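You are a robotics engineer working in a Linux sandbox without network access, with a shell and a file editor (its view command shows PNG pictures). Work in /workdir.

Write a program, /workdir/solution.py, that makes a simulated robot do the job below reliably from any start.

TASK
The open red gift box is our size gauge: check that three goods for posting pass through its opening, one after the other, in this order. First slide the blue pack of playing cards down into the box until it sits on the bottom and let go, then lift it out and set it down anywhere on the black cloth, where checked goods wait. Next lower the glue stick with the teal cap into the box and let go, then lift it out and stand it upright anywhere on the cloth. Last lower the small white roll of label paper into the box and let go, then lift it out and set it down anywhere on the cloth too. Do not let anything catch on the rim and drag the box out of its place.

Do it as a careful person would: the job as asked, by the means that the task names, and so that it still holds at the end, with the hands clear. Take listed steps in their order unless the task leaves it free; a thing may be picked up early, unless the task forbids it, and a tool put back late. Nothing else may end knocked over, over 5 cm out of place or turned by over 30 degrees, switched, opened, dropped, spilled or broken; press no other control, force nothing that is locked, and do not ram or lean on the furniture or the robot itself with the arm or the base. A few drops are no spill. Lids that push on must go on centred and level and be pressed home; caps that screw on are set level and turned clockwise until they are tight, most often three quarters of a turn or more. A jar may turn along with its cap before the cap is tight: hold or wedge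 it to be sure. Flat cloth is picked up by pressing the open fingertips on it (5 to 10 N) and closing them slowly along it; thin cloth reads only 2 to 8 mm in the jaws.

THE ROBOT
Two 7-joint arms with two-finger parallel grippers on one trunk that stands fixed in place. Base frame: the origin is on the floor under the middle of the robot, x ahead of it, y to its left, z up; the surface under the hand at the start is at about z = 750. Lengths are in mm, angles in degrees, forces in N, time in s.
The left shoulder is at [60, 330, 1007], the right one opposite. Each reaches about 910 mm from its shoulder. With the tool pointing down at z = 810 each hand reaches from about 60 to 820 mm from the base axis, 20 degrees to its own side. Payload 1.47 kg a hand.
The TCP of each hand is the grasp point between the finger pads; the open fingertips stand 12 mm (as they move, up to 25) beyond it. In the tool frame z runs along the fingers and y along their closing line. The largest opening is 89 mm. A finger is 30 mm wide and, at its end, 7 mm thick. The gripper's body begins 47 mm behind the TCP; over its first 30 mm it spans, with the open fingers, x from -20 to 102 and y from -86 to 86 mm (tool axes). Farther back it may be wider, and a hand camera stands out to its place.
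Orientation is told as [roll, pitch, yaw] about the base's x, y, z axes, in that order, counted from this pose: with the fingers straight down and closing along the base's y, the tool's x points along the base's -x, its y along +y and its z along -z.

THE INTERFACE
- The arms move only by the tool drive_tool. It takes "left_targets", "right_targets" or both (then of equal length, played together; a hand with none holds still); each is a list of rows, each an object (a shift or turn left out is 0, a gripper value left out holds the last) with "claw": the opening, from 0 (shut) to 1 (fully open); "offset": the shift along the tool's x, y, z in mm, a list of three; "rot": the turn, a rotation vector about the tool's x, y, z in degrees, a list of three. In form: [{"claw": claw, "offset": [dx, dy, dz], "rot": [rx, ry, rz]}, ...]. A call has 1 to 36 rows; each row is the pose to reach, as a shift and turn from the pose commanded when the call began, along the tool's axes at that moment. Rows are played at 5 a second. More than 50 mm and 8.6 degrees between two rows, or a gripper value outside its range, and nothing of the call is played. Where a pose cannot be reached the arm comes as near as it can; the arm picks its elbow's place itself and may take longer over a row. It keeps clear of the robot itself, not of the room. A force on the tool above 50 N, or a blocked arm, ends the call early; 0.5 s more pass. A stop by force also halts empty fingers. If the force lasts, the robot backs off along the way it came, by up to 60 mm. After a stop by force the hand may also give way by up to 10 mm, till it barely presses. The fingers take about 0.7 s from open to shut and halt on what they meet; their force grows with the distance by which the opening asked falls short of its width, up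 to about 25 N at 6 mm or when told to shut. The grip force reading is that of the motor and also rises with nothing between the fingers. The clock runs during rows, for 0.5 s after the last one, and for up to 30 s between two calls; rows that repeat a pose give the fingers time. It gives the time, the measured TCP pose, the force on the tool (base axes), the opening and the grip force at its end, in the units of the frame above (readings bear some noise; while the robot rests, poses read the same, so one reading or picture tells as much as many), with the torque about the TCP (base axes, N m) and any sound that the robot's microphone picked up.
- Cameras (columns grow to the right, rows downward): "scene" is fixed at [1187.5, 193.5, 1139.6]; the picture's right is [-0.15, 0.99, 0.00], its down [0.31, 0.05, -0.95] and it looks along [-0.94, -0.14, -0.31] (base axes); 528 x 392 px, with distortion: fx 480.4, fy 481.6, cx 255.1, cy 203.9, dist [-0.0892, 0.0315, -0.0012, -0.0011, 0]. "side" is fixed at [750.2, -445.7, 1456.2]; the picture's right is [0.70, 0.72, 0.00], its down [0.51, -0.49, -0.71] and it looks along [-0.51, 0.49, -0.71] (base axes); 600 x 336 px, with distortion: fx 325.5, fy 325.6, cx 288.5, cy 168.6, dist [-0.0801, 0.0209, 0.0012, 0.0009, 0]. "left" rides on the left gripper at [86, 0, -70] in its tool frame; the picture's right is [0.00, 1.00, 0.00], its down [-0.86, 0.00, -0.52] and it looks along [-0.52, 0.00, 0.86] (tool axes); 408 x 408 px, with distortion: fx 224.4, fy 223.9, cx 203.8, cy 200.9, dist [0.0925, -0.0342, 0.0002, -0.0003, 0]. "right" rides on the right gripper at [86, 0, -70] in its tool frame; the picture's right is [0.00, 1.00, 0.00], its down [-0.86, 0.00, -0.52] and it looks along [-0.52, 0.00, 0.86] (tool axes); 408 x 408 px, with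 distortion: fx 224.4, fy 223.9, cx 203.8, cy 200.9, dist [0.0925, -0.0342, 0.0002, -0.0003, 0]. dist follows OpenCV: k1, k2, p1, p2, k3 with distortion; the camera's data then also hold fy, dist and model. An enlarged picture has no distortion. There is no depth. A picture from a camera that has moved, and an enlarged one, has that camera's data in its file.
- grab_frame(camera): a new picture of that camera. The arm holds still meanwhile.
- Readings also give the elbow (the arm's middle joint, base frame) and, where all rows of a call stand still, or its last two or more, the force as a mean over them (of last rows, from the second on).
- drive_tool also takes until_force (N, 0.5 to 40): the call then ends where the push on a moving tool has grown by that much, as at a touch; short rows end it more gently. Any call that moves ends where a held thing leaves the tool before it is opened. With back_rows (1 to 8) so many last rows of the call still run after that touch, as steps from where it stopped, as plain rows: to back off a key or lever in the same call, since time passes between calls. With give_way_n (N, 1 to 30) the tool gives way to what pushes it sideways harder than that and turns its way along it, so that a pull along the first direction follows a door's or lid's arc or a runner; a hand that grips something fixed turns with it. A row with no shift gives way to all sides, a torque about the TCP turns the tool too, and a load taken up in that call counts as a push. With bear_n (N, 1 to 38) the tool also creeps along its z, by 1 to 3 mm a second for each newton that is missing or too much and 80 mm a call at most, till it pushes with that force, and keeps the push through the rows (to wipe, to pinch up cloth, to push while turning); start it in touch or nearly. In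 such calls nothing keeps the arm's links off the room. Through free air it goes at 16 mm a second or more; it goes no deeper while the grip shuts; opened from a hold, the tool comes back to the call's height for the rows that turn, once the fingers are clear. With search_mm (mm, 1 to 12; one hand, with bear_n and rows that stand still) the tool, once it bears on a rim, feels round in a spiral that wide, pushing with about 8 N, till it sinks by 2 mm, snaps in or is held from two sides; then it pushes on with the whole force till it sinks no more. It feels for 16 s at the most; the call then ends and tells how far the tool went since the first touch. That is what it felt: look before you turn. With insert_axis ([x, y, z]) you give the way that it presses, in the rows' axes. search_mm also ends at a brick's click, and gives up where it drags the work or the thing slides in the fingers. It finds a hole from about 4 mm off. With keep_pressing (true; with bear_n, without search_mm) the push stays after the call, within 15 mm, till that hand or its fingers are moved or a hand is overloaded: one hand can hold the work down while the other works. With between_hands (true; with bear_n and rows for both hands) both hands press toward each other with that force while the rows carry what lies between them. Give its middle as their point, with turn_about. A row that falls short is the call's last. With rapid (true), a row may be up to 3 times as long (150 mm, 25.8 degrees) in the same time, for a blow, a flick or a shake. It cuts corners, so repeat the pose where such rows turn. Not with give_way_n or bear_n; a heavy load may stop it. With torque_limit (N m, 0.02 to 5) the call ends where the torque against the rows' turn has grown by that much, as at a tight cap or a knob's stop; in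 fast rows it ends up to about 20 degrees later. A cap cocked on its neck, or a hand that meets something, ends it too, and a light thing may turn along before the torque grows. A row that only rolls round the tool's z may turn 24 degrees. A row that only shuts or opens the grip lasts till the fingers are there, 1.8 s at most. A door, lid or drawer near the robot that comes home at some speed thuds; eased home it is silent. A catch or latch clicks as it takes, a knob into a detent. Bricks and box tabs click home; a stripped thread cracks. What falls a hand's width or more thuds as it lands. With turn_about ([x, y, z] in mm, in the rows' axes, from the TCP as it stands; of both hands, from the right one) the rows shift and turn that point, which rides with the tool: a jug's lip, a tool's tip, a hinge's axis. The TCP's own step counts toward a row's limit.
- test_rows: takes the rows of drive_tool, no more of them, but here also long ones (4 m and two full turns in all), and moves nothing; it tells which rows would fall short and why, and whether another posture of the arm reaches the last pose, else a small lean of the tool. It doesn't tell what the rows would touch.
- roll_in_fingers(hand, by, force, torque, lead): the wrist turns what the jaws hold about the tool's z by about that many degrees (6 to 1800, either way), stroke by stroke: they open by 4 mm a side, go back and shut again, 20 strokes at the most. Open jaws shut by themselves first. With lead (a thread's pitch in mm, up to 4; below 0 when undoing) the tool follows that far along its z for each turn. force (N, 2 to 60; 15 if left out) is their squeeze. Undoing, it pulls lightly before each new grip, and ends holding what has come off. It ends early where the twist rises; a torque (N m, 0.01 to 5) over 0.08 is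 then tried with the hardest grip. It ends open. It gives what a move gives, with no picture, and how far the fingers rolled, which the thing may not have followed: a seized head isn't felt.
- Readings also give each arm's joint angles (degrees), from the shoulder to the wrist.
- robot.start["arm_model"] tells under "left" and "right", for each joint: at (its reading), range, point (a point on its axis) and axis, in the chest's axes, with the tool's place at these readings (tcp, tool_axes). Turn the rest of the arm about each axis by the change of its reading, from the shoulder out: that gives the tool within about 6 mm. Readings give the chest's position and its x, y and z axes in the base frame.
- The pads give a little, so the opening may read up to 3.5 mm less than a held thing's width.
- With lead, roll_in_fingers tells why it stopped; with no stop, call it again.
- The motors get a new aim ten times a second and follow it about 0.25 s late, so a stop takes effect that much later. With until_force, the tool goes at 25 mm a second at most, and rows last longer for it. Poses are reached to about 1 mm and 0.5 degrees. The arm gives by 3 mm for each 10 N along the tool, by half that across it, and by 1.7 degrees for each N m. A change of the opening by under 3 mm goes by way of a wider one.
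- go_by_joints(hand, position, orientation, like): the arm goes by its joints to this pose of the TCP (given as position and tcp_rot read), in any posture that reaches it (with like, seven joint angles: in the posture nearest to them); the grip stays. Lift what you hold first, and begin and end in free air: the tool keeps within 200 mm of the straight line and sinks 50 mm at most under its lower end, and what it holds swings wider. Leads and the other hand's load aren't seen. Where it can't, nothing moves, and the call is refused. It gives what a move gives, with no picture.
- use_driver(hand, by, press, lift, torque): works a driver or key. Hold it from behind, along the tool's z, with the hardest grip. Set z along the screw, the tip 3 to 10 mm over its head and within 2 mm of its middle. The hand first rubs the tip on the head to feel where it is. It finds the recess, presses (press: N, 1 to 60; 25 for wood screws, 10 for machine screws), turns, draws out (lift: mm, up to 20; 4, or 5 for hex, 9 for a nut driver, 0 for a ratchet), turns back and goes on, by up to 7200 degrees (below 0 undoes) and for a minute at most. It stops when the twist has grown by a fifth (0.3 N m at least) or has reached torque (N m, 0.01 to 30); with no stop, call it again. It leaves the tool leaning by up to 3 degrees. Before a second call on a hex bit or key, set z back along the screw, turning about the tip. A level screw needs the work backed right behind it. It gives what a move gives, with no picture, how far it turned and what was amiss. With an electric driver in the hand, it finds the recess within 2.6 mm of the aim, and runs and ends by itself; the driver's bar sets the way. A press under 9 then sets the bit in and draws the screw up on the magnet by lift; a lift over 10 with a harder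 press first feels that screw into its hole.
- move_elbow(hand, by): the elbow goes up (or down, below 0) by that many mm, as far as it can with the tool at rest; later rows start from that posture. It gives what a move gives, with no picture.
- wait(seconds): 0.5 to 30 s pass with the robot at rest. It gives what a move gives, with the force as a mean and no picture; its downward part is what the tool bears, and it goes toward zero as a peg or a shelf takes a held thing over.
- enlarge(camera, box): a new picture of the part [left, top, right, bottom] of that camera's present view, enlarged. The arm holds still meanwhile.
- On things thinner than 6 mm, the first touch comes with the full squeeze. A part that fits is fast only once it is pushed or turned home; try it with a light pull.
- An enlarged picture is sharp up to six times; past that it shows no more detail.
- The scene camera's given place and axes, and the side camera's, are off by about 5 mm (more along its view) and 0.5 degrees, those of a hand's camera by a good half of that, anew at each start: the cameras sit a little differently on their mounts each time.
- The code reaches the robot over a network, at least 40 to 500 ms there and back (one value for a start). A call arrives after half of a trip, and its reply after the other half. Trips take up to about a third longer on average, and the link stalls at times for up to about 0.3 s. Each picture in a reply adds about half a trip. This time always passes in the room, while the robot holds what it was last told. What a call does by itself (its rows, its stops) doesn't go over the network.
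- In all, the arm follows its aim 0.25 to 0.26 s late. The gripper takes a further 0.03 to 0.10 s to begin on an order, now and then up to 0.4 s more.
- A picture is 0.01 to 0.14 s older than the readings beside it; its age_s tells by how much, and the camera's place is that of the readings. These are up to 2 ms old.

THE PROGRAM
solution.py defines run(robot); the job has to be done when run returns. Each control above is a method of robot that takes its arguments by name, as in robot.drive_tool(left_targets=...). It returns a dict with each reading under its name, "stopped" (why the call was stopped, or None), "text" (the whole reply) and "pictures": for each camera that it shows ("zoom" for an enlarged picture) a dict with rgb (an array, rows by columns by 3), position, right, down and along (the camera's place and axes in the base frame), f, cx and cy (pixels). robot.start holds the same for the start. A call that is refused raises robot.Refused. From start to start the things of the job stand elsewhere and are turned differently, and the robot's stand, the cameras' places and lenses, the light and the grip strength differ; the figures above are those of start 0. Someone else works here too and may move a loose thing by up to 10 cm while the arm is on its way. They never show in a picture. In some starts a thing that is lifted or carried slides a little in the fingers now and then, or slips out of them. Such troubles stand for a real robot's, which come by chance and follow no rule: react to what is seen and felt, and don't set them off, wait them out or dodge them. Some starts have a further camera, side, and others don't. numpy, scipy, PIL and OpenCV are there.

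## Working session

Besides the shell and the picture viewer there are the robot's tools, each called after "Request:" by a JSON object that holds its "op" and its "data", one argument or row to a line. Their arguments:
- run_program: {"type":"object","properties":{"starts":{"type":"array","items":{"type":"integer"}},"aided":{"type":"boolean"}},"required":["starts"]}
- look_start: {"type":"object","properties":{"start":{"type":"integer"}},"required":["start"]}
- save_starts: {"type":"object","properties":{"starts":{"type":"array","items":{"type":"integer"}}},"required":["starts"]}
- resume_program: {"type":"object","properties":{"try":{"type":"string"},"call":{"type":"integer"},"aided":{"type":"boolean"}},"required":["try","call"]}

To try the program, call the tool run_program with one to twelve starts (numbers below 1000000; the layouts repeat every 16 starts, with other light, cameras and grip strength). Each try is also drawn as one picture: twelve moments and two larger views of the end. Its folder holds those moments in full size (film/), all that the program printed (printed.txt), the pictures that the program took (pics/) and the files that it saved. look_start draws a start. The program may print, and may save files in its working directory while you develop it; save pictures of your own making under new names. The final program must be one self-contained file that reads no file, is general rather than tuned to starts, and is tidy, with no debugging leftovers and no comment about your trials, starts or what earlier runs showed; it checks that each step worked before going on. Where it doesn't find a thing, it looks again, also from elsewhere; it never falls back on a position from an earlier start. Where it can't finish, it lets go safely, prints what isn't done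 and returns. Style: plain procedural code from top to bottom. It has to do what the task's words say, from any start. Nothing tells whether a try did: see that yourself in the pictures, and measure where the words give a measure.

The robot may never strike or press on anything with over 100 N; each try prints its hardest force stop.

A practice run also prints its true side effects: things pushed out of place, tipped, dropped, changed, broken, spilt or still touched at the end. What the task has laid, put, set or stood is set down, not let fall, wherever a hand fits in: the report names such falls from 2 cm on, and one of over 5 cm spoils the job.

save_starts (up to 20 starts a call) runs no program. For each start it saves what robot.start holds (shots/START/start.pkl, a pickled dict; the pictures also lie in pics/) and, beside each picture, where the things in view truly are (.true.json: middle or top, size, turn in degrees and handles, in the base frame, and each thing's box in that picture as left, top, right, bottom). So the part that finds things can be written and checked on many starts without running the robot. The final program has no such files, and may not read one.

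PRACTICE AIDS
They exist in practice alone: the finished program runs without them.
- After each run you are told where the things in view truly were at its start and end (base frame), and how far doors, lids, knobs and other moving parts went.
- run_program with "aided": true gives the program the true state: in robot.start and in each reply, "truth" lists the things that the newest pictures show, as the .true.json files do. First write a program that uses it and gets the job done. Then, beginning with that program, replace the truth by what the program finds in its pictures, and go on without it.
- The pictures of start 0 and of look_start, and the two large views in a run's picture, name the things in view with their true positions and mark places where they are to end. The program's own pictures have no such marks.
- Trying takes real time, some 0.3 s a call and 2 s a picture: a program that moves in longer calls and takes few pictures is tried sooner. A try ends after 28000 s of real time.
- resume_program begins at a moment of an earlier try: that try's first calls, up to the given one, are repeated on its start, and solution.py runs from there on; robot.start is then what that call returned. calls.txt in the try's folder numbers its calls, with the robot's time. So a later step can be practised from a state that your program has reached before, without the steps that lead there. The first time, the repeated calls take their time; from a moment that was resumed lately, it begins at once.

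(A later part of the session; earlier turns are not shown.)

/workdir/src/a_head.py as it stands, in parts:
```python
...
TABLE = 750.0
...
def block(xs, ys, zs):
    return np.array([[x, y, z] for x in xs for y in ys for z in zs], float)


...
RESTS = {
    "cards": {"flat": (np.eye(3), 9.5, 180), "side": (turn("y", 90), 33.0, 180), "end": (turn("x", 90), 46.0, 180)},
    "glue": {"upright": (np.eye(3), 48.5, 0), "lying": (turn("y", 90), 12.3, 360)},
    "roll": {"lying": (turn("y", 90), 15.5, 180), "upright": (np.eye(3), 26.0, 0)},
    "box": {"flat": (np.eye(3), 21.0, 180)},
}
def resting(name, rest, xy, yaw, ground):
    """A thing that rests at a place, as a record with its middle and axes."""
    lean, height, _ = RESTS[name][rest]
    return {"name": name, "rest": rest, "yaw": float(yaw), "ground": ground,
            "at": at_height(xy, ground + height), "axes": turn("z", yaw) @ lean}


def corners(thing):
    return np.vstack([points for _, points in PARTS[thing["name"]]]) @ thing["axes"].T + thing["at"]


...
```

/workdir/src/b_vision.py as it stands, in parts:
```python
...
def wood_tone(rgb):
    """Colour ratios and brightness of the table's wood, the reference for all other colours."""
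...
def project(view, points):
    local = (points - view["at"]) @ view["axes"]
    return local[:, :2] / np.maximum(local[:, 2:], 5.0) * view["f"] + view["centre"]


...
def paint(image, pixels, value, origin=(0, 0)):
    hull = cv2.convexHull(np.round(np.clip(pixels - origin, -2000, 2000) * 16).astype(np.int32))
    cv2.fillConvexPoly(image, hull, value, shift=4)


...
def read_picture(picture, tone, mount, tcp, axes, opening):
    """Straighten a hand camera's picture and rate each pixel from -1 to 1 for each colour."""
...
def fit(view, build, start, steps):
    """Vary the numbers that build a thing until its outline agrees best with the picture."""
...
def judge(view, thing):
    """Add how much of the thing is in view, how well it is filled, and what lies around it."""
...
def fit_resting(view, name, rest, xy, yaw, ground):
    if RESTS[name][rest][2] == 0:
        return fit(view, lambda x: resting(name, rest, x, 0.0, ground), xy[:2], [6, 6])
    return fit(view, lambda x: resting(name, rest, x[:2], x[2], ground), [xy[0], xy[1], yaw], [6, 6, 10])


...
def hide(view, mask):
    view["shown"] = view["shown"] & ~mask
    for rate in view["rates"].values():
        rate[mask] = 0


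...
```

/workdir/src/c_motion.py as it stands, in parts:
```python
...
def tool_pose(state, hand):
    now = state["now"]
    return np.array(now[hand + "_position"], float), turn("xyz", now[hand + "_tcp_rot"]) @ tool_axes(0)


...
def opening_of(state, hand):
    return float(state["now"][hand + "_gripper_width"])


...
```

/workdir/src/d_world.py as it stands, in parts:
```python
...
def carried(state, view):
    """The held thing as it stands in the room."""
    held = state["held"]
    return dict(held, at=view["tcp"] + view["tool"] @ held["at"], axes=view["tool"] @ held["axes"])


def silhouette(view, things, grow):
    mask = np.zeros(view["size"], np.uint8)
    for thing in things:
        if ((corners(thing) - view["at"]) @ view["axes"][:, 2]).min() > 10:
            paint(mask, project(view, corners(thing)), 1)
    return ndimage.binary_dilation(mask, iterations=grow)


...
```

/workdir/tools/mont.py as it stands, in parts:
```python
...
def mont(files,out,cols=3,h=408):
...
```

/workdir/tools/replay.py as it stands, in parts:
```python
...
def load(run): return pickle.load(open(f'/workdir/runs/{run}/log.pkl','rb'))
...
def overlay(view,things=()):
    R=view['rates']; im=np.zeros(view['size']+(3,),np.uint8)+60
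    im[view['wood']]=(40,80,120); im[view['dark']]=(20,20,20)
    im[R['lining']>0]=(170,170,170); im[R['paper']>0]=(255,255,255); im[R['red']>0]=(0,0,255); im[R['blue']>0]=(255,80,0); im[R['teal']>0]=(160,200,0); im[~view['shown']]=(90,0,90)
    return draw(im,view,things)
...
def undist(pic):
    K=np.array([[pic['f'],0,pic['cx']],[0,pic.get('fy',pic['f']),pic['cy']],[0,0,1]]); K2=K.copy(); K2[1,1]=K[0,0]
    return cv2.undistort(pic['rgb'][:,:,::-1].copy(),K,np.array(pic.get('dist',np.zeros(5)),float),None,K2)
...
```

```bash
cd /workdir; cat src/e_plan.py src/f_job.py src/z_dev.py
```

```text
# ---------------------------------------------------------------- room for the hand

SIZES = {"cards": (66.0, 92.0, 19.0), "glue": (24.7, 24.7, 97.0), "roll": (31.0, 31.0, 52.0)}


def outline(polygon, top):
    edges = zip(polygon, np.roll(polygon, -1, axis=0))
    points = np.vstack([np.linspace(a, b, int(apart(a, b) / 4) + 2) for a, b in edges])
    return np.c_[points, np.full(len(points), top)]


def footprint(thing):
    return cv2.convexHull(corners(thing)[:, :2].astype(np.float32))[:, 0].astype(float)


def obstacles(state, without=()):
    """Points (x, y, height of the top) on the outlines of everything that stands on the table."""
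    clutter = ndimage.binary_opening(state["map"] == CLUTTER, iterations=2) & (GRID[..., 0] > 280)
    edge = GRID[clutter & ~ndimage.binary_erosion(clutter)]
    points = [np.c_[edge, np.full(len(edge), TABLE + 75)]]
    for name, thing in state["things"].items():
        if name in without or (state["held"] and state["held"]["name"] == name):
            continue
        points.append(outline(footprint(thing), corners(thing)[:, 2].max()))
        if name == "box":
            inner = np.array([[62, 52, 0], [-62, 52, 0], [-62, -52, 0], [62, -52, 0]]) @ thing["axes"].T + thing["at"]
            points.append(outline(inner[:, :2], RIM))
    return np.vstack(points)


def clearance(points, tcp, yaw, opening, load=None):
    """The least sideways gap between the obstacles and a hand that points down, with its load."""
    tip, inner = tip_length(opening), opening / 2
    parts = [(-15, 15, inner, inner + 8.5, tip), (-15, 15, inner, inner + 14.5, tip - 24),
             (-18, 18, 0, inner + 32, tip - 43), (-22, 102, 0, 86, -47), (-70, 102, 0, 86, -77)]
    if load:
        low, high = corners(load).min(axis=0), corners(load).max(axis=0)
        parts.append((low[0], high[0], 0, high[1], high[2]))
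    local = (points - tcp) @ tool_axes(yaw)
    gap = 100.0
    for x0, x1, y0, y1, depth in parts:
        x, y, _ = local[local[:, 2] < depth + 2].T
        dx, dy = np.maximum(x0 - x, x - x1), np.maximum(y0 - np.abs(y), np.abs(y) - y1)
        distances = np.hypot(np.maximum(dx, 0), np.maximum(dy, 0)) + np.minimum(np.maximum(dx, dy), 0)
        gap = min(gap, distances.min(initial=gap))
    return gap


def strain(state, hand, p, yaw):
    """A cost for turning the hand far, and most of all for turning it near the ends of its last joint."""
    twist = wrist_turn(hand, p, yaw)
    return 0.004 * abs(twist - present_twist(state, hand)) + 0.25 * max(0.0, abs(twist - 180) - 140)


def ways_to_grip(thing):
    """Headings of the hand that close on the thing from above, with its width there and a cost."""
    name, size = thing["name"], SIZES[thing["name"]]
    if thing["rest"] == "upright":
        return [(yaw, size[0], 0.0) for yaw in range(0, 360, 15)]
    level = [k for k in range(3) if abs(thing["axes"][2, k]) < 0.5 and size[k] < 70]
    return [(heading(thing["axes"][:, k]) + side, size[k], 2.0 if name == "roll" and k == 2 else 0.0)
            for k in level for side in (-90, 90)]


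def plan_grip(state, hand, thing, points):
    """The best grip on a thing for this hand, or None if the fingers have no room."""
    if not reaches(hand, thing["at"]):
        return None
    tips = max(thing["ground"] + 2.5, corners(thing)[:, 2].max() - 48)
    points = points[np.linalg.norm(points[:, :2] - thing["at"][:2], axis=1) < 170]
    grips = []
    for yaw, width, cost in ways_to_grip(thing):
        if abs(wrist_turn(hand, thing["at"], yaw) - 180) > 165:
            continue
        tcp = at_height(thing["at"], tips + tip_length(width))
        for play in (12.0, 8.0, 5.5, 3.5):
            opening = min(FULL_OPEN, width + 2 * play)
            gap = clearance(points, tcp, yaw, opening)
            value = min(gap, play) + 0.1 * min(gap, 25) - cost - strain(state, hand, tcp, yaw)
            if gap > 2:
                grips.append({"tcp": tcp, "yaw": yaw, "width": width, "opening": opening, "value": value})
    return max(grips, key=lambda grip: grip["value"], default=None)


def hold_from(thing, tcp, axes):
    """The thing in the tool's frame."""
    return dict(thing, at=axes.T @ (thing["at"] - tcp), axes=axes.T @ thing["axes"])


def landing(hold, xy, yaw, ground, tilt=0.0):
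    """The TCP at which the held thing has its middle over xy and just touches the ground."""
    axes = tool_axes(yaw, tilt)
    return at_height(np.asarray(xy)[:2] - (axes @ hold["at"])[:2], ground - (corners(hold) @ axes.T)[:, 2].min())


def spots(state, hand, hold, goal):
    """Places for the goal (box, cloth or table), each with its ground, a value and the hand's headings there."""
    things = state["things"]
    if goal == "box":
        return [(things["box"]["at"][:2], FLOOR, 0.0, things["box"]["yaw"] + np.arange(0, 360, 90))]
    radius = np.linalg.norm((corners(hold) - hold["at"])[:, :2], axis=1).max()
    depth = cloth_depth(state)
    if goal == "cloth":
        value = np.where(depth > radius + 12, 0.3 * np.minimum(depth, max(radius + 25, 75)), -np.inf)
        value -= 0.02 * np.linalg.norm(GRID - SHOULDER[hand], axis=-1)
    else:
        # Bare wood between the things and the cloth is certain to be table top.
        span = np.vstack([GRID[depth > 0], state["trodden"]]).astype(np.float32)
        inside = np.zeros(depth.shape, np.uint8)
        paint(inside, (span - GRID[0, 0])[:, ::-1] / CELL, 1)
        room = ndimage.distance_transform_edt(ndimage.binary_closing(state["map"] == WOOD, iterations=2)) * CELL
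        value = np.where((room > radius + 15) & (inside > 0), 0.2 * np.minimum(room, radius + 50), -np.inf)
        value -= 0.03 * np.max([np.linalg.norm(GRID - SHOULDER[each], axis=-1) for each in HANDS], axis=0)
    for name, thing in things.items():
        if name != hold["name"]:
            gap = np.linalg.norm(GRID - thing["at"][:2], axis=-1) - radius - {"box": 86, "cards": 57}.get(name, 30)
            value = np.where(gap > 10, value + 0.25 * np.minimum(gap, 70), -np.inf)
    found = []
    for index in np.argsort(-value, axis=None)[:np.isfinite(value).sum()]:
        xy = GRID.reshape(-1, 2)[index]
        usable = all(reaches(each, xy) for each in (HANDS if goal == "shared" else (hand,)))
        if usable and all(apart(xy, spot[0]) > 25 for spot in found):
            found.append((xy, TABLE + (2.0 if goal == "cloth" else 0.0), value.flat[index],
                          bearing(hand, xy) + np.arange(45, 330, 30)))
        if len(found) == 12:
            break
    return found


def plan_landing(state, hand, hold, goal):
    """The best place and heading at which this hand can set the thing down, or None."""
    points = obstacles(state, without=(hold["name"],))
    landings = []
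    for xy, ground, value, yaws in spots(state, hand, hold, goal):
        near = points[np.linalg.norm(points[:, :2] - xy, axis=1) < 190]
        for yaw in yaws:
            tcp = landing(hold, xy, yaw, ground)
            if not reaches(hand, xy) or abs(wrist_turn(hand, tcp, yaw) - 180) > 165:
                continue
            gap = clearance(near, tcp, yaw, hold["width"] + 12, hold)
            if gap > (2 if goal == "box" else 10):
                landings.append({"xy": xy, "ground": ground, "yaw": yaw,
                                 "value": value + 0.4 * min(gap, 30) - strain(state, hand, tcp, yaw)})
    return max(landings, key=lambda place: place["value"], default=None)


def plan_transfer(state, name, goal):
    """Which hand takes the thing and where to: the goal, or else a place on the table that both hands reach."""
    thing = state["things"][name]
    points = obstacles(state, without=(name,))
    plans = []
    for hand in HANDS:
        grip = plan_grip(state, hand, thing, points)
        if grip is None:
            continue
        hold = dict(hold_from(thing, grip["tcp"], tool_axes(grip["yaw"])), width=grip["width"])
        for target, worth in ((goal, 100.0), ("shared", 0.0)):
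            if plan_landing(state, hand, hold, target):
                value = worth + min(grip["value"], 6) + 2 * (hand == state["active"]) - 0.01 * apart(thing["at"], SHOULDER[hand])
                plans.append((value, hand, target))
                break
    return max(plans)[1:] if plans else (None, None)


# ---------------------------------------------------------------- taking and setting down

def pick_up(state, hand, name):
    """Look at the thing closely, grip it and lift it. Tells False if it has to be planned anew."""
    def grip_now():
        return plan_grip(state, hand, state["things"][name], obstacles(state, without=(name,)))

    before, grip = state["things"][name], grip_now()
    if name not in look_from_above(state, hand, before["at"], grip["yaw"], opening=grip["opening"]):
        search(state, name)
        return False
    thing, grip = state["things"][name], grip_now()
    if grip is None or thing["rest"] != before["rest"] or apart(thing["at"], before["at"]) > 20:
        return False

    top = max(corners(thing)[:, 2].max(), RIM if thing["ground"] == FLOOR else TABLE)
    above = at_height(grip["tcp"], top + 32 + tip_length(grip["opening"]))
    travel(state, hand, at_height(above, max(above[2], TABLE + 142)), grip["yaw"], opening=grip["opening"])
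    seen = look(state, hand)
    if name not in seen or apart(state["things"][name]["at"], thing["at"]) > 7:
        return False
    if clearance(obstacles(state, without=(name,)), grip["tcp"], grip["yaw"], grip["opening"]) < 0:
        return False
    move_exactly(state, hand, above - [0, 0, 20], grip["yaw"])
    if move(state, hand, grip["tcp"], grip["yaw"], pace=5.0, touch=4.0):
        if tool_pose(state, hand)[0][2] > grip["tcp"][2] + 4:
            raise Setback("the fingers met something above " + WORDS[name])

    set_fingers(state, hand, 0.0)
    width = opening_of(state, hand)
    if abs(width - grip["width"]) > 4.5:
        set_fingers(state, hand, grip["opening"])
        raise Setback("the fingers closed to %.0f mm on %s" % (width, WORDS[name]))
    hold = hold_from(thing, at_height(tool_pose(state, hand)[0], tool_pose(state, hand)[0][2]), tool_axes(grip["yaw"]))
    state["held"] = dict(hold, at=hold["at"] * [1, 0, 1], hand=hand, width=width)
    return True


def lower_to_touch(state, hand, tcp, yaw, tilt=0.0):
    """Lower gently until the load bears; tells how far above the expected height that was."""
    touched = move(state, hand, tcp + [0, 0, 6], yaw, tilt, pace=5.0, touch=3.0)
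    touched = touched or move(state, hand, tcp - [0, 0, 8], yaw, tilt, pace=1.5, touch=2.5)
    return tool_pose(state, hand)[0][2] - tcp[2] if touched else None


def let_go(state, hand, ground, play=7.0):
    held, (tcp, axes) = state["held"], tool_pose(state, hand)
    state["held"] = None
    set_fingers(state, hand, held["width"] + 2 * play)
    direction = axes @ held["axes"] @ RESTS[held["name"]][held["rest"]][0].T
    state["things"][held["name"]] = resting(held["name"], held["rest"], tcp + axes @ held["at"],
                                            heading(direction[:, 0]), ground)
    if opening_of(state, hand) < held["width"] + 4:
        set_fingers(state, hand, held["width"] + 2 * play)
    rise(state, hand, TABLE + 150)


def set_down(state, hand, goal):
    """Carry the held thing to the goal, check the place once more from above it, lower the thing and let go."""
    held = state["held"]
    for _ in range(6):
        place = plan_landing(state, hand, held, goal)
        if place is None:
            raise Setback("there is no room for " + WORDS[held["name"]])
        tcp = landing(held, place["xy"], place["yaw"], place["ground"])
        box = state["things"]["box"]
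        travel(state, hand, at_height(tcp, tcp[2] - place["ground"] + RIM + 20), place["yaw"])
        seen = look(state, hand)
        if goal == "box":
            if "box" not in seen:
                search(state, "box")
                continue
            moved = state["things"]["box"]
            twist = wrap(moved["yaw"] - box["yaw"], 180)
            if apart(moved["at"], box["at"]) > 8 or abs(twist) > 4:
                continue
            place.update(xy=moved["at"][:2], yaw=place["yaw"] + twist)
        elif goal == "cloth" and cloth_depth(state)[cell_of(place["xy"])] < 25:
            continue
        tcp = landing(held, place["xy"], place["yaw"], place["ground"])
        if clearance(obstacles(state), tcp, place["yaw"], held["width"] + 12, held) < 1:
            continue
        move_exactly(state, hand, at_height(tcp, tcp[2] - place["ground"] + RIM + 10), place["yaw"])
        early = lower_to_touch(state, hand, tcp, place["yaw"])
        if early is not None and early < 14:
            let_go(state, hand, place["ground"], 7.0 if goal == "box" else 10.0)
            return
    raise Setback(WORDS[held["name"]] + " could not be lowered into its place")


def put_away_safely(state):
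    """Set down whatever is held on a free place, and lift the hand clear."""
    if state["held"]:
        hand = state["held"]["hand"]
        set_down(state, hand, "table")
    for hand in HANDS:
        rise(state, hand, TABLE + 150)


def rests_at(state, name, goal):
    thing = state["things"][name]
    if goal == "box":
        return in_box(thing["at"], state["things"]["box"], 10)
    if goal == "cloth":
        on_cloth = (cloth_depth(state)[cell_of(footprint(thing))] > 0).all()
        return bool(on_cloth) and (name != "glue" or thing["rest"] == "upright")
    return True


def bring(state, name, goal):
    """Bring a thing to the box or the cloth, through whatever setbacks. Tells whether it got there."""
    for _ in range(16):
        try:
            for needed in ("box", name):
                if needed not in state["things"] or state["things"][needed].get("unsure"):
                    search(state, needed)
            hand, target = plan_transfer(state, name, goal)
            if hand is None:
                raise Setback("no hand can take " + WORDS[name])
            if hand not in state["mount"]:
                calibrate(state, hand, name)
                continue
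            if not pick_up(state, hand, name):
                continue
            state["trodden"].append(state["things"][name]["at"][:2])
            set_down(state, hand, target)
            yaw = yaw_and_tilt(tool_pose(state, hand)[1])[0]
            if name not in look_from_above(state, hand, state["things"][name]["at"], yaw):
                search(state, name)
            if target == goal and rests_at(state, name, goal):
                return True
        except Setback as setback:
            print("Setback:", setback)
            put_away_safely(state)
    return False


# ---------------------------------------------------------------- the job

def run(robot):
    state = {"robot": robot, "now": robot.start, "things": {}, "held": None, "active": None, "mount": {}, "tone": {},
             "map": np.full(GRID.shape[:2], UNSEEN, np.uint8), "trodden": []}
    for hand in HANDS:
        take_in(state, hand, robot.start["pictures"][hand])
    survey_cloth(state)
    for name in ("box",) + GOODS:
        if name not in state["things"]:
            search(state, name)
        state["trodden"].append(state["things"][name]["at"][:2])
    for name in GOODS:
        for goal in ("box", "cloth"):
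            if not bring(state, name, goal):
                print("Not done:", name, goal)
                return
    for hand in HANDS:
        rise(state, hand, TABLE + 220)
    print("Done")


# ======== development wrapper ========
import pickle as _pk, time as _time, traceback as _tb
_N={'cards':'pack of cards','glue':'glue stick','roll':'thermal label roll','box':'gift box'}
_LOG=[]; _T={}; _last={}
def _truth(r):
    out={}
    for t in r.get('truth',[]) or []:
        for k,n in _N.items():
            if t['name']==n and 'centre' in t: out[k]=t
    return out
class _Robot:
    def __init__(s,r): s.r=r; s.start=r.start; s.Refused=r.Refused; s.n=0; _last['truth']=_truth(r.start)
    def __getattr__(s,k):
        f=getattr(s.r,k)
        def g(**a):
            s.n+=1; r=f(**a)
            if k in('grab_frame','enlarge'): _last['truth']=_truth(r)
            if r.get('stopped') and 'as much as was asked' not in r['stopped']: print('   #%d STOP'%s.n,r.get('clock'),r['stopped'][:90])
            for kk,v in r.items():
                if any(w in kk for w in('sound','heard','micro','short')): print('   #%d'%s.n,kk,v)
            return r
        return g
_take_in=take_in
def take_in(state,hand,picture):
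    import copy
    snap={k:copy.deepcopy(v) for k,v in state.items() if k not in('robot','now')}
    snap['now']={k:v for k,v in state['now'].items() if k not in('pictures','truth','text')}
    t0=_time.process_time(); view,seen=_take_in(state,hand,picture); T=_last['truth']
    _LOG.append(dict(state=snap,hand=hand,pic=picture,truth=T,call=state['robot'].n))
    s='L%d #%d %.0fs %s %s w%.0f'%(len(_LOG)-1,state['robot'].n,state['now']['clock'],hand[0],np.round(view['tcp']).astype(int).tolist(),opening_of(state,hand))
    for n in sorted(seen):
        c=state['things'][n]; t=T.get(n)
        if t: s+=' | %s%s %.0f,%.0f'%(n,'' if c['rest']==list(RESTS[n])[0] else '/'+c['rest'],*(c['at']-t['centre'])[:2])+('' if c['rest']=='upright' else ' %.0f°'%wrap(c['yaw']-t['yaw'],180))
        else: s+=' | %s%s @%.0f,%.0f'%(n,'' if c['rest']==list(RESTS[n])[0] else '/'+c['rest'],*c['at'][:2])
    h=state['held']
    if h:
        pitch=(h['axes']@RESTS[h['name']][h['rest']][0].T)[:,2]
        s+=' || held %s x%.1f z%.1f p%.1f'%(h['name'],h['at'][0],h['at'][2],np.degrees(np.arctan2(pitch[0],-pitch[2])))
        t=T.get(h['name'])
        if t: e=view['tool'].T@(np.array(t['centre'])-view['tcp']); s+=' (true x%.1f z%.1f t%s)'%(e[0],e[2],t['tilt'])
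    print(s)
    for n,t in T.items():
        if n in _T and not(h and h['name']==n) and _T[n][1] and apart(t['centre'],_T[n][0]['centre'])>4: print('   MOVED',n,_T[n][0]['centre'],'->',t['centre'],t['yaw'],t['tilt'])
        _T[n]=(t,not(h and h['name']==n))
    if h and h['name'] in _T: _T[h['name']]=(_T[h['name']][0],False)
    return view,seen
def _wrap(name,show=True):
    f=globals()[name]
    def g(state,*a,**k):
        r=f(state,*a,**k)
        print('  ',name,[x for x in a if isinstance(x,str)],'->',(round(r,1) if isinstance(r,float) else r), np.round(state['mount'].get(a[0],0),1) if name=='calibrate' else '')
        return r
    globals()[name]=g
for _n in ('plan_transfer','calibrate','pick_up','lower_to_touch','search','bring'): _wrap(_n)
_move=move; _E=[]
def move(state,hand,goal,*a,**k):
    r=_move(state,hand,goal,*a,**k)
    if not r:
        e=np.linalg.norm(tool_pose(state,hand)[0]-goal); _E.append(e)
        J=state['now'][hand+'_joint angles']
        if e>3.5 or abs(J[6])>168 or state['now'][hand+'_elbow'][2]<1050: print('   #%d move err %.1f'%(state['robot'].n,e),np.round(goal),J)
    return r
_run=run
def run(robot):
    try: _run(_Robot(robot))
    except Exception: _tb.print_exc(); print(_tb.format_exc())
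    finally:
        print('move err rms %.1f max %.1f'%(np.sqrt(np.mean(np.square(_E))),max(_E)))
        _pk.dump(_LOG,open('log.pkl','wb'))
```

```bash
cd /workdir; cat tools/replay.py tools/ed.py tools/truth.py tools/mont.py; ls runs/005_start0 | head; cat runs/005_start0/printed.txt | cut -c1-220 | head -70
```

```text
import sys,pickle,copy; sys.path.insert(0,'/workdir/tools')
from mont import mont
exec(''.join(open(f).read() for f in sorted(__import__('glob').glob('/workdir/src/[a-f]_*.py'))))
def load(run): return pickle.load(open(f'/workdir/runs/{run}/log.pkl','rb'))
def replay(l):
    state=copy.deepcopy(l['state']); state['robot']=None
    view,seen=take_in(state,l['hand'],l['pic']); return state,view,seen
def overlay(view,things=()):
    R=view['rates']; im=np.zeros(view['size']+(3,),np.uint8)+60
    im[view['wood']]=(40,80,120); im[view['dark']]=(20,20,20)
    im[R['lining']>0]=(170,170,170); im[R['paper']>0]=(255,255,255); im[R['red']>0]=(0,0,255); im[R['blue']>0]=(255,80,0); im[R['teal']>0]=(160,200,0); im[~view['shown']]=(90,0,90)
    return draw(im,view,things)
def draw(im,view,things):
    for t in things:
        for _,p in PARTS[t['name']]:
            cv2.polylines(im,[cv2.convexHull(np.round(np.clip(project(view,p@t['axes'].T+t['at']),-2000,2000)).astype(np.int32))],True,(0,255,255),1)
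    return im
def undist(pic):
    K=np.array([[pic['f'],0,pic['cx']],[0,pic.get('fy',pic['f']),pic['cy']],[0,0,1]]); K2=K.copy(); K2[1,1]=K[0,0]
    return cv2.undistort(pic['rgb'][:,:,::-1].copy(),K,np.array(pic.get('dist',np.zeros(5)),float),None,K2)
def mapim(state):
    im=np.array([(90,0,90),(40,80,120),(20,20,20),(255,255,255),(0,120,0)],np.uint8)[state['map']]
    im=cv2.resize(im,None,fx=2,fy=2,interpolation=0)
    for p in obstacles(state): im[tuple(2*np.array(cell_of(p)))]=(0,0,255)
    return im
if __name__=='__main__':
    L=load(sys.argv[1]); ims=[]
    for a in sys.argv[2:]:
        i=int(a.rstrip('mcr')); state,view,seen=replay(L[i])
        th=[state['things'][n] for n in seen]+([carried(state,view)] if state['held'] else [])
        print(i,{n:[t['rest']]+[round(float(t[k]),2) for k in('seen','fill','spill','alone')] for n,t in state['things'].items() if n in seen})
        im=mapim(state) if 'm' in a else overlay(view,th) if 'c' in a else undist(L[i]['pic']) if 'r' in a else draw(undist(L[i]['pic']),view,th)
        cv2.putText(im,a,(3,20),0,0.7,(0,255,0),2); ims.append(im)
    mont(ims,'/workdir/out/a.png',4,330)
def sub(f,a,b,n=1):
    p=f'/workdir/src/{f}.py'; s=open(p).read()
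    assert s.count(a)>=1,('missing',f,a)
    assert n!=1 or s.count(a)==1,('multiple',f,a)
    open(p,'w').write(s.replace(a,b))
def func(f,name,text):
    import re
    p=f'/workdir/src/{f}.py'; s=open(p).read()
    m=re.search(r'^def '+name+r'\(.*?(?=^\S|\Z)',s[:],re.S|re.M)
    i=s.index('def '+name+'('); j=re.search(r'\n\n\n(?=\S)|\n*\Z',s[i:]).start()+i
    open(p,'w').write(s[:i]+text.strip('\n')+s[j:])
import json,glob,pickle
def truth(s):
    d={}
    for f in sorted(glob.glob(f'/workdir/shots/{s}/pics/*.true.json')):
        for t in json.load(open(f))['things']:
            n=t['name']
            if 'top' in t: n+=' floor'
            d.setdefault(n,t)
    return d
def start(s):
    return pickle.load(open(f'/workdir/shots/{s}/start.pkl','rb'))
import sys,cv2,numpy as np
def mont(files,out,cols=3,h=408):
    ims=[]
    for f in files:
        im=cv2.imread(f) if isinstance(f,str) else f
        im=cv2.resize(im,None,fx=h/im.shape[0],fy=h/im.shape[0],interpolation=cv2.INTER_AREA if h<im.shape[0] else cv2.INTER_CUBIC)[:h]
        if isinstance(f,str): cv2.putText(im,f.split('/')[-1][:-4],(3,14),0,0.45,(0,255,255),1)
        ims.append(im)
    rows=[np.hstack(ims[i:i+cols]) for i in range(0,len(ims),cols)]
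    w=max(r.shape[1] for r in rows)
    cv2.imwrite(out,np.vstack([np.pad(r,((0,0),(0,w-r.shape[1]),(0,0))) for r in rows]))
if __name__=='__main__':
    mont(sys.argv[4:],sys.argv[1],int(sys.argv[2]),int(sys.argv[3]))
calls.txt
film
film.png
log.pkl
pics
printed.txt
solution.py
L0 #0 0s r [376, -109, 1077] w89 | box 2,-2 0° | cards 3,-1 2° | glue 3,0
L1 #0 0s l [406, 223, 1076] w89 | box -5,-5 -0° | cards -2,-6 4° | roll -3,-5 -0°
L2 #3 8s r [653, -108, 1020] w89
   plan_transfer ['cards', 'box'] -> ('right', 'box') 
L3 #5 11s r [482, 76, 925] w89 | box 2,-2 0° | cards 2,-2 1°
L4 #7 17s r [403, 154, 926] w89 | box -3,3 0° | roll -3,3 -1°
   calibrate ['right', 'cards'] -> None [ 3.6  0.3 -0. ]
   plan_transfer ['cards', 'box'] -> ('right', 'box') 
L5 #9 21s r [470, 23, 900] w89 | box -1,-2 0° | cards -1,0 1° | roll -1,-0 -0°
L6 #11 23s r [464, -28, 892] w89 | box -1,-3 0° | cards -0,3 0° | roll -0,-1 -1°
   pick_up ['right', 'cards'] -> True 
L7 #18 36s r [444, 114, 834] w66 || held cards x-1.2 z16.6 p-0.7 (true x1.5 z12.7 t1)
L8 #21 40s r [399, 63, 1010] w66 | box -1,-0 -0° || held cards x-0.4 z16.3 p-0.7 (true x1.2 z12.7 t0)
   search ['box'] -> None 
L9 #23 43s r [444, 118, 839] w66 || held cards x-1.2 z16.6 p-0.2 (true x1.3 z12.6 t0)
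L10 #25 46s r [399, 66, 1010] w66 | box -1,0 0° || held cards x-0.1 z16.5 p-0.2 (true x1.3 z13.1 t0)
   search ['box'] -> None 
L11 #27 49s r [442, 117, 837] w66 || held cards x-1.1 z17.0 p-0.8 (true x0.7 z12.4 t1)
L12 #29 52s r [399, 67, 1011] w66 | box -1,0 0° || held cards x0.2 z16.8 p-0.7 (true x0.7 z13.1 t0)
   search ['box'] -> None 
L13 #31 54s r [443, 118, 838] w66 | box 0,-1 -0° || held cards x-1.4 z16.9 p-0.3 (true x1.3 z12.5 t1)
   lower_to_touch ['right'] -> -4.2 
L14 #38 67s r [391, 109, 900] w80 | box -1,0 -0° | cards -2,1 -0°
   bring ['cards', 'box'] -> True 
   plan_transfer ['cards', 'cloth'] -> ('right', 'cloth') 
L15 #40 69s r [392, 110, 900] w82 | box -1,-0 0° | cards -2,0 -1°
L16 #42 71s r [445, 119, 892] w82 | box 0,0 -0° | cards 2,1 -1°
   pick_up ['right', 'cards'] -> True 
L17 #48 83s r [610, -196, 834] w66 || held cards x0.2 z16.0 p-0.8 (true x1.6 z13.0 t0)
   lower_to_touch ['right'] -> -4.6 
L18 #55 95s r [563, -167, 900] w85 | cards -0,1 -0° | glue -0,0
   bring ['cards', 'cloth'] -> True 
   plan_transfer ['glue', 'box'] -> ('right', 'box') 
L19 #57 99s r [272, -105, 899] w48 | glue -2,0
L20 #59 101s r [324, -118, 902] w48 | glue -1,1
   pick_up ['right', 'glue'] -> True 
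L21 #65 112s r [444, 119, 884] w25 || held glue x32.8 z-20.4 p-110.4 (true x1.1 z25.0 t0)
L22 #67 115s r [399, 66, 1011] w24 | box -1,-0 0° || held glue x32.8 z-20.4 p-110.4 (true x1.3 z27.0 t1)
   search ['box'] -> None 
Setback: there is no room for the glue stick
   #68 move err 8.2 [ 409. -100.  818.] [109.0, 18.3, -75.6, 136.7, 28.1, 41.9, -5.0]
L23 #69 118s r [411, -96, 825] w24 || held glue x12.1 z-13.2 p-120.4 (true x0.9 z27.1 t1)
   #70 move err 4.1 [428. -94. 821.] [102.4, 21.3, -70.5, 133.2, 30.1, 43.1, -6.6]
   #71 move err 4.2 [428. -94. 821.] [101.9, 21.7, -69.9, 132.9, 30.3, 42.9, -6.7]
   lower_to_touch ['right'] -> 50.2 
L24 #76 128s r [424, -94, 831] w24 || held glue x15.9 z-18.1 p-120.8 (true x0.1 z19.4 t0)
   lower_to_touch ['right'] -> 53.0 
L25 #82 137s r [420, -94, 826] w24 || held glue x16.0 z-18.4 p-120.3 (true x0.3 z19.2 t0)
   lower_to_touch ['right'] -> 53.5 
L26 #89 147s r [420, -95, 825] w24 || held glue x16.2 z-18.2 p-120.6 (true x-0.2 z19.3 t0)
   lower_to_touch ['right'] -> 53.3 
L27 #96 157s r [420, -95, 827] w24 || held glue x16.1 z-18.5 p-120.0 (true x-0.4 z18.6 t1)
   lower_to_touch ['right'] -> 54.0 
L28 #103 167s r [419, -95, 826] w24 || held glue x15.9 z-19.2 p-119.5 (true x-0.3 z18.5 t1)
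   lower_to_touch ['right'] -> 54.8 
Traceback (most recent call last):
  File "solution.py", line 937, in bring
    set_down(state, hand, target)
    ~~~~~~~~^^^^^^^^^^^^^^^^^^^^^
  File "solution.py", line 875, in set_down
    raise Setback("there is no room for " + WORDS[held["name"]])
<run_path>.Setback: there is no room for the glue stick

During handling of the above exception, another exception occurred:

Traceback (most recent call last):
  File "solution.py", line 1035, in run
    try: _run(_Robot(robot))
         ~~~~^^^^^^^^^^^^^^^
  File "solution.py", line 963, in run
```

View /workdir/start0/pics/000_scene.png

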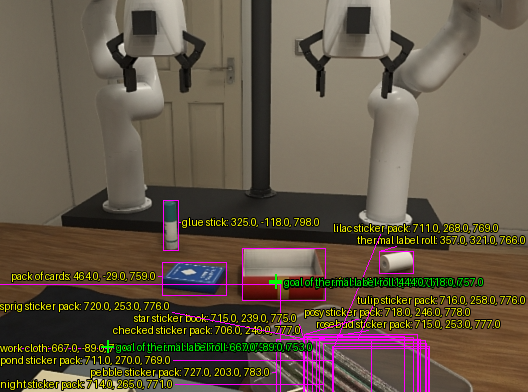

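```bash
cd /workdir; python3 tools/replay.py 005_start0 7 7c 17r 17c 21r 21c 23r 23c; python3 - <<'E'
import sys; sys.path.insert(0,'tools')
from replay import *
L=load('005_start0')
for i in (7,9,11,13,21):
    l=L[i]; state=copy.deepcopy(l['state']); hand=l['hand']
    view = read_picture(l['pic'], state["tone"][hand], state["mount"].get(hand, np.zeros(3)), *tool_pose(state, hand), opening_of(state, hand))
    hide(view, silhouette(view,[carried(state,view)],5))
    k=state['things']['box']; t=fit_resting(view,'box','flat',k['at'],k['yaw'],TABLE)
    print(i,{q:round(float(t[q]),2) for q in('seen','fill','spill','alone')},t['at']-l['truth']['box']['centre'])
E
```

```text
7 {}
7 {}
17 {}
17 {}
21 {}
21 {}
23 {}
23 {}
7 {'seen': 0.43, 'fill': 0.69, 'spill': 0.0, 'alone': 1.0} [ 0.23485213 -0.89841532  0.        ]
9 {'seen': 0.43, 'fill': 0.7, 'spill': 0.0, 'alone': 1.0} [ 0.43905298 -0.75041696  0.        ]
11 {'seen': 0.44, 'fill': 0.7, 'spill': 0.0, 'alone': 1.0} [ 0.32080528 -0.89656744  0.        ]
13 {'seen': 0.44, 'fill': 0.7, 'spill': 0.0, 'alone': 1.0} [ 0.09076418 -0.61122321  0.        ]
21 {'seen': 0.87, 'fill': 0.85, 'spill': 0.0, 'alone': 1.0} [-0.06427025 -0.00671692  0.        ]
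```

View /workdir/out/a.png

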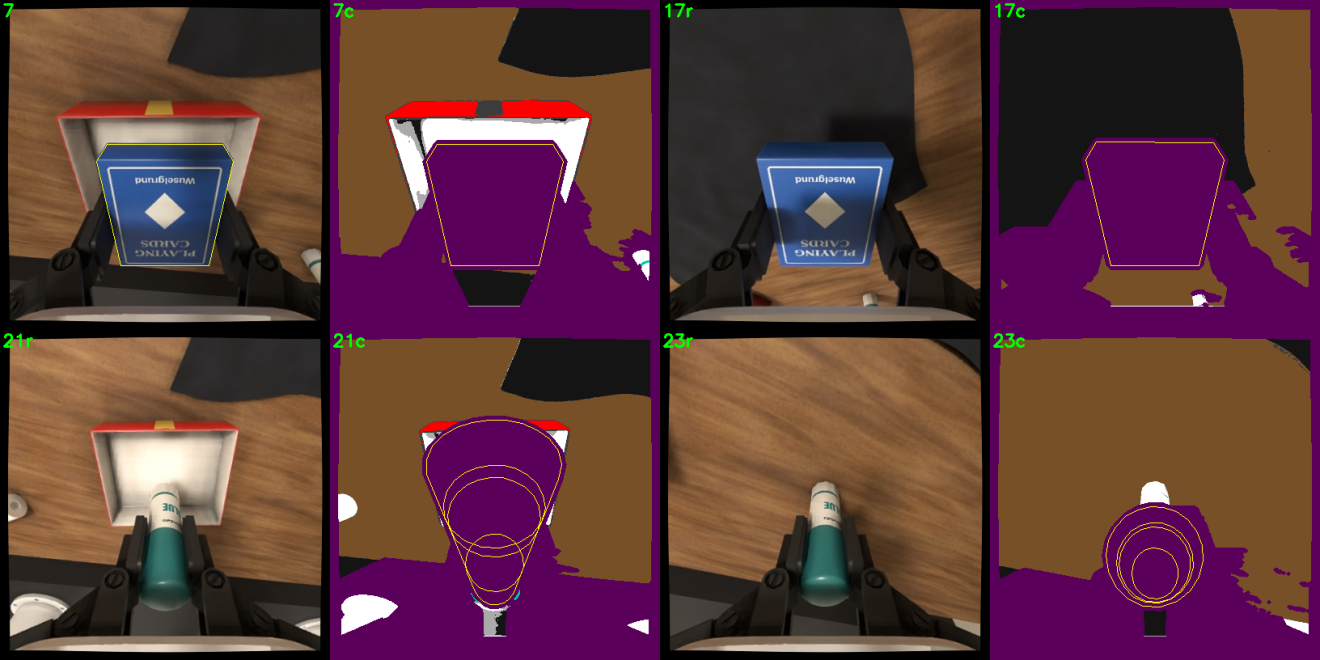

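```bash
cd /workdir; cat > tools/mountfit.py <<'E'
import sys; sys.path.insert(0,'/workdir/tools')
from replay import *
L=load(sys.argv[1]); hand='right'
rows=[];rhs=[];info=[]
for i,l in enumerate(L):
    if l['hand']!=hand: continue
    state=copy.deepcopy(l['state'])
    tone=state['tone'].get(hand,wood_tone(l['pic']['rgb']))
    view = read_picture(l['pic'], tone, np.zeros(3), *tool_pose(state, hand), opening_of(state, hand))
    if state['held']: continue
    for n in ('box','cards','glue','roll'):
        t=l['truth'].get(n)
        if not t: continue
        rest=list(RESTS[n])[0]; g=t['centre'][2]-RESTS[n][rest][1]
        th=judge(view,resting(n,rest,t['centre'],t['yaw'],g))
        if th['seen']<0.9: continue
        def build(x): return resting(n,rest,x[:2],x[3],g+x[2])
        f3=fit(view,build,[*t['centre'][:2],0,t['yaw']],[3,3,3,3])
        f=fit_resting(view,n,rest,t['centre'],t['yaw'],g)
        ray=view['tool'].T@(f['at']-view['at']); e=view['tool'].T@(f['at']-t['centre']); e3=view['tool'].T@(f3['at']-t['centre'])
        print(i,n,'ray',np.round(ray[:2]/ray[2],2),'d%.0f'%ray[2],'err',np.round(e[:2],1),'free',np.round(e3,1),'g%.0f'%g)
E
python3 tools/mountfit.py 005_start0 | sort -k2,2 -s
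```

```text
0 box ray [-0.42  0.6 ] d374 err [-1.7 -2. ] free [-1.6 -2.3 -0.1] g750
3 box ray [-0.15  0.04] d222 err [-3.  -0.3] free [-2.9 -0.5  0.7] g750
4 box ray [-0.16  0.  ] d223 err [-3.9 -0.3] free [-4.1 -0.1  0.3] g750
5 box ray [-0.91  0.15] d198 err [-1.8  0.4] free [-2.9  0.6  1.4] g750
6 box ray [-1.23  0.15] d189 err [-0.8  0.1] free [-2.6  0.3  1.8] g750
14 box ray [-0.18  0.  ] d197 err [-4.  -0.8] free [-4.1 -0.6  1.9] g750
15 box ray [-0.19 -0.  ] d198 err [-4.1 -0.3] free [-4.1 -0.5  1.8] g750
16 box ray [-0.48  0.  ] d190 err [-3.2 -0.6] free [-4.  -0.4  2.4] g750
0 cards ray [-0.46  0.21] d386 err [-2.1 -0.5] free [-11.7   3.3  20.6] g750
3 cards ray [-0.61 -0.39] d235 err [-3.6  0.1] free [-5.3 -1.6  4.5] g750
5 cards ray [-0.18  0.01] d210 err [-4.   0.7] free [-4.5  0.5  5.7] g750
6 cards ray [-0.46 -0.  ] d201 err [-5.9  0.5] free [-7.5  0.5  7.8] g750
14 cards ray [-0.16  0.  ] d205 err [-4.4 -1.1] free [-4.9 -1.4  5.4] g754
15 cards ray [-0.17 -0.  ] d206 err [-5.2 -1.1] free [-4.9 -1.1  5.9] g754
16 cards ray [-0.44  0.  ] d198 err [-2.2 -0.9] free [-10.2  -0.9   9.7] g754
18 cards ray [-0.16 -0.01] d208 err [-4.4 -0.7] free [-4.3 -0.7 -0.3] g752
0 glue ray [-0.12 -0.03] d347 err [-4.5 -0.5] free [-3.4 -0.1 -1. ] g750
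18 glue ray [-1.88  0.48] d171 err [-6.2 -0.1] free [-2.8 -0.8 -2.2] g750
19 glue ray [-0.21 -0.01] d170 err [-5.  -0.2] free [-5.9 -0.3  3.8] g750
20 glue ray [-0.52  0.  ] d173 err [-5.4 -0.3] free [-4.9 -0.6 -0.8] g750
4 roll ray [-1.02 -0.41] d229 err [-3.   0.1] free [-4.2 -0.2  0.9] g750
5 roll ray [-1.86  0.63] d204 err [-1.7 -0.4] free [-3.4  0.2  1.1] g750
6 roll ray [-2.21  0.65] d195 err [-1.4 -0.1] free [-2.7  0.1  0.8] g750
```

```bash
cd /workdir; cat > /tmp/t.py <<'E'
import sys; sys.path.insert(0,'/workdir/tools')
from replay import *
L=load('005_start0'); hand='right'
ims=[]
for i in (6,17):
    l=L[i]; state=copy.deepcopy(l['state'])
    view = read_picture(l['pic'], state['tone'][hand], np.array([4.2,0.4,-1.8]), *tool_pose(state, hand), opening_of(state, hand))
    t=l['truth']['cards']; print(t)
    th=resting('cards','flat',t['centre'],t['yaw'],t['centre'][2]-9.5)
    px=project(view,corners(th)); lo=(px.min(0)-12).astype(int); hi=(px.max(0)+12).astype(int)
    k=600/(hi-lo).max()
    for im in (undist(l['pic']),overlay(view)):
        im=cv2.resize(im[lo[1]:hi[1],lo[0]:hi[0]],None,fx=k,fy=k,interpolation=cv2.INTER_CUBIC)
        cv2.polylines(im,[cv2.convexHull(np.round((px-lo+.5)*k-.5).astype(np.int32))],True,(0,255,255),1); ims.append(im)
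mont(ims,'/workdir/out/a.png',4,420)
E
python3 /tmp/t.py
```

```text
{'name': 'pack of cards', 'centre': [464.0, -29.0, 759.0], 'size': [66.0, 92.0, 19.0], 'yaw': -4.0, 'tilt': 0, 'foot_top_z': [750.0, 769.0]}
{'name': 'pack of cards', 'centre': [612.0, -196.0, 821.0], 'size': [66.0, 92.0, 19.0], 'yaw': 59.0, 'tilt': 0, 'foot_top_z': [811.0, 831.0]}
```

View /workdir/out/a.png

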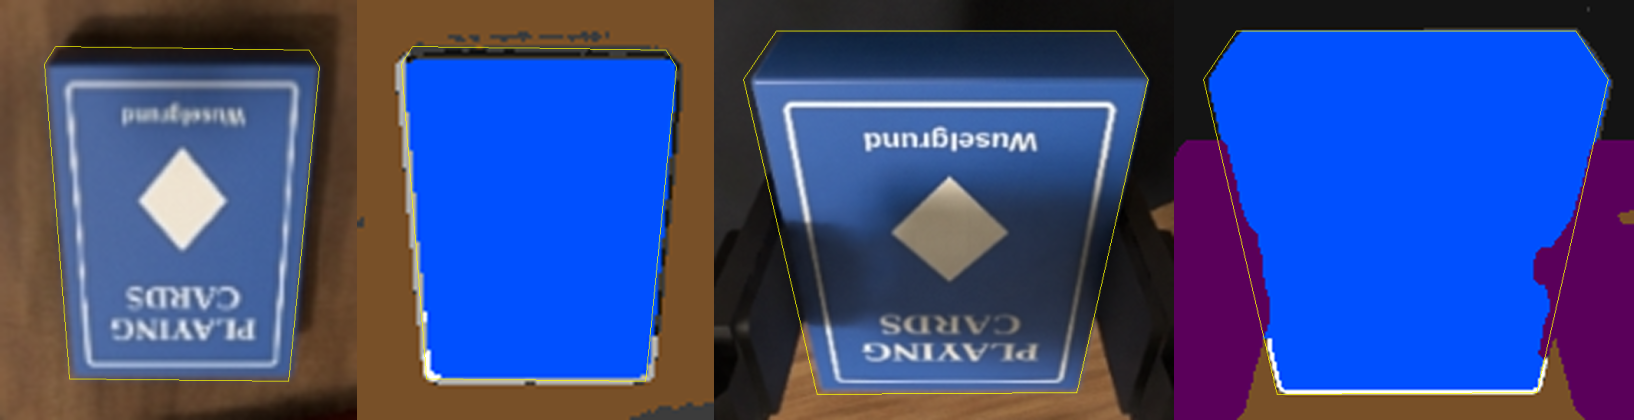

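```bash
cd /workdir; cat > /tmp/t.py <<'E'
import sys; sys.path.insert(0,'/workdir/tools')
from replay import *
def stats(im,tone,m,name):
    u=np.log(im[...,0]/im[...,1])-tone[0]+.3; v=np.log(im[...,2]/im[...,1])-tone[1]-.37
    q=lambda a:np.round(np.percentile(a[m],[2,50,98]),2)
    if m.sum()>10: print('  ',name,'v-u',q(v-u),'v',q(v),'B',q(im[...,2]/tone[2]))
for run,idx in (('005_start0',(5,6,16,17,18)),):
  L=load(run)
  for i in idx:
    l=L[i]; state=copy.deepcopy(l['state']); hand='right'; tone=state['tone'][hand]
    view = read_picture(l['pic'], tone, np.array([4.2,0.4,-1.8]), *tool_pose(state, hand), opening_of(state, hand))
    t=l['truth']['cards']; th=resting('cards','flat',t['centre'],t['yaw'],t['centre'][2]-9.5)
    im=cv2.GaussianBlur(undist(l['pic'])[...,::-1].astype(np.float32),(0,0),.6)+2
    S=silhouette(view,[th],1); top=np.zeros(view['size'],np.uint8); paint(top,project(view,block((-33,33),(-46,46),(9.5,))@th['axes'].T+th['at']),1)
    print(i,tone)
    stats(im,tone,ndimage.binary_erosion(S,iterations=3)&(top==0),'side')
    stats(im,tone,ndimage.binary_erosion(S,iterations=3)&(view['rates']['blue']<=0),'missed')
    stats(im,tone,~silhouette(view,[th],5)&view['dark']&view['open'],'dark')
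    stats(im,tone,~silhouette(view,[th],5)&~view['open']&(view['light']<.5)&(im[...,1]>4),'fingers')
E
python3 /tmp/t.py
```

```text
5 [ 0.35340875 -0.43531807 90.        ]
   dark v-u [-0.15  0.07  0.1 ] v [-0.08  0.06  0.09] B [0.34 0.47 0.52]
   fingers v-u [-0.64 -0.27  0.07] v [-0.36 -0.15  0.05] B [0.05 0.23 0.39]
6 [ 0.35340875 -0.43531807 90.        ]
   side v-u [-0.07  0.42  0.87] v [0.11 0.38 0.53] B [0.29 0.4  0.92]
   missed v-u [-0.11  0.34  0.46] v [0.08 0.33 0.41] B [0.29 0.37 0.46]
   dark v-u [-0.18  0.07  0.1 ] v [-0.1   0.06  0.09] B [0.29 0.39 0.46]
   fingers v-u [-0.7  -0.27  0.08] v [-0.41 -0.15  0.07] B [0.04 0.19 0.44]
16 [ 0.35340875 -0.43531807 90.        ]
   side v-u [-1.1  -0.47 -0.21] v [-0.2  -0.03  0.07] B [0.68 1.1  1.42]
   missed v-u [-1.08 -0.4   0.35] v [-0.2   0.01  0.34] B [0.68 1.02 1.41]
   dark v-u [-0.24  0.03  0.09] v [-0.12  0.03  0.09] B [0.24 0.47 0.66]
   fingers v-u [-0.61 -0.19  0.06] v [-0.34 -0.1   0.02] B [0.05 0.29 0.43]
17 [ 0.35340875 -0.43531807 90.        ]
   side v-u [0.87 1.2  1.39] v [0.49 0.58 0.62] B [0.68 0.84 1.49]
   missed v-u [0.04 0.57 0.99] v [0.05 0.38 0.59] B [0.28 0.48 1.44]
   dark v-u [-0.05  0.07  0.1 ] v [-0.03  0.06  0.09] B [0.16 0.47 0.53]
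   fingers v-u [-0.79 -0.18  0.27] v [-0.43 -0.1   0.22] B [0.05 0.23 0.49]
18 [ 0.35340875 -0.43531807 90.        ]
   dark v-u [-0.12  0.07  0.1 ] v [-0.06  0.06  0.09] B [0.25 0.46 0.52]
   fingers v-u [-1.06 -0.28  0.08] v [-0.41 -0.15  0.07] B [0.05 0.24 0.46]
```

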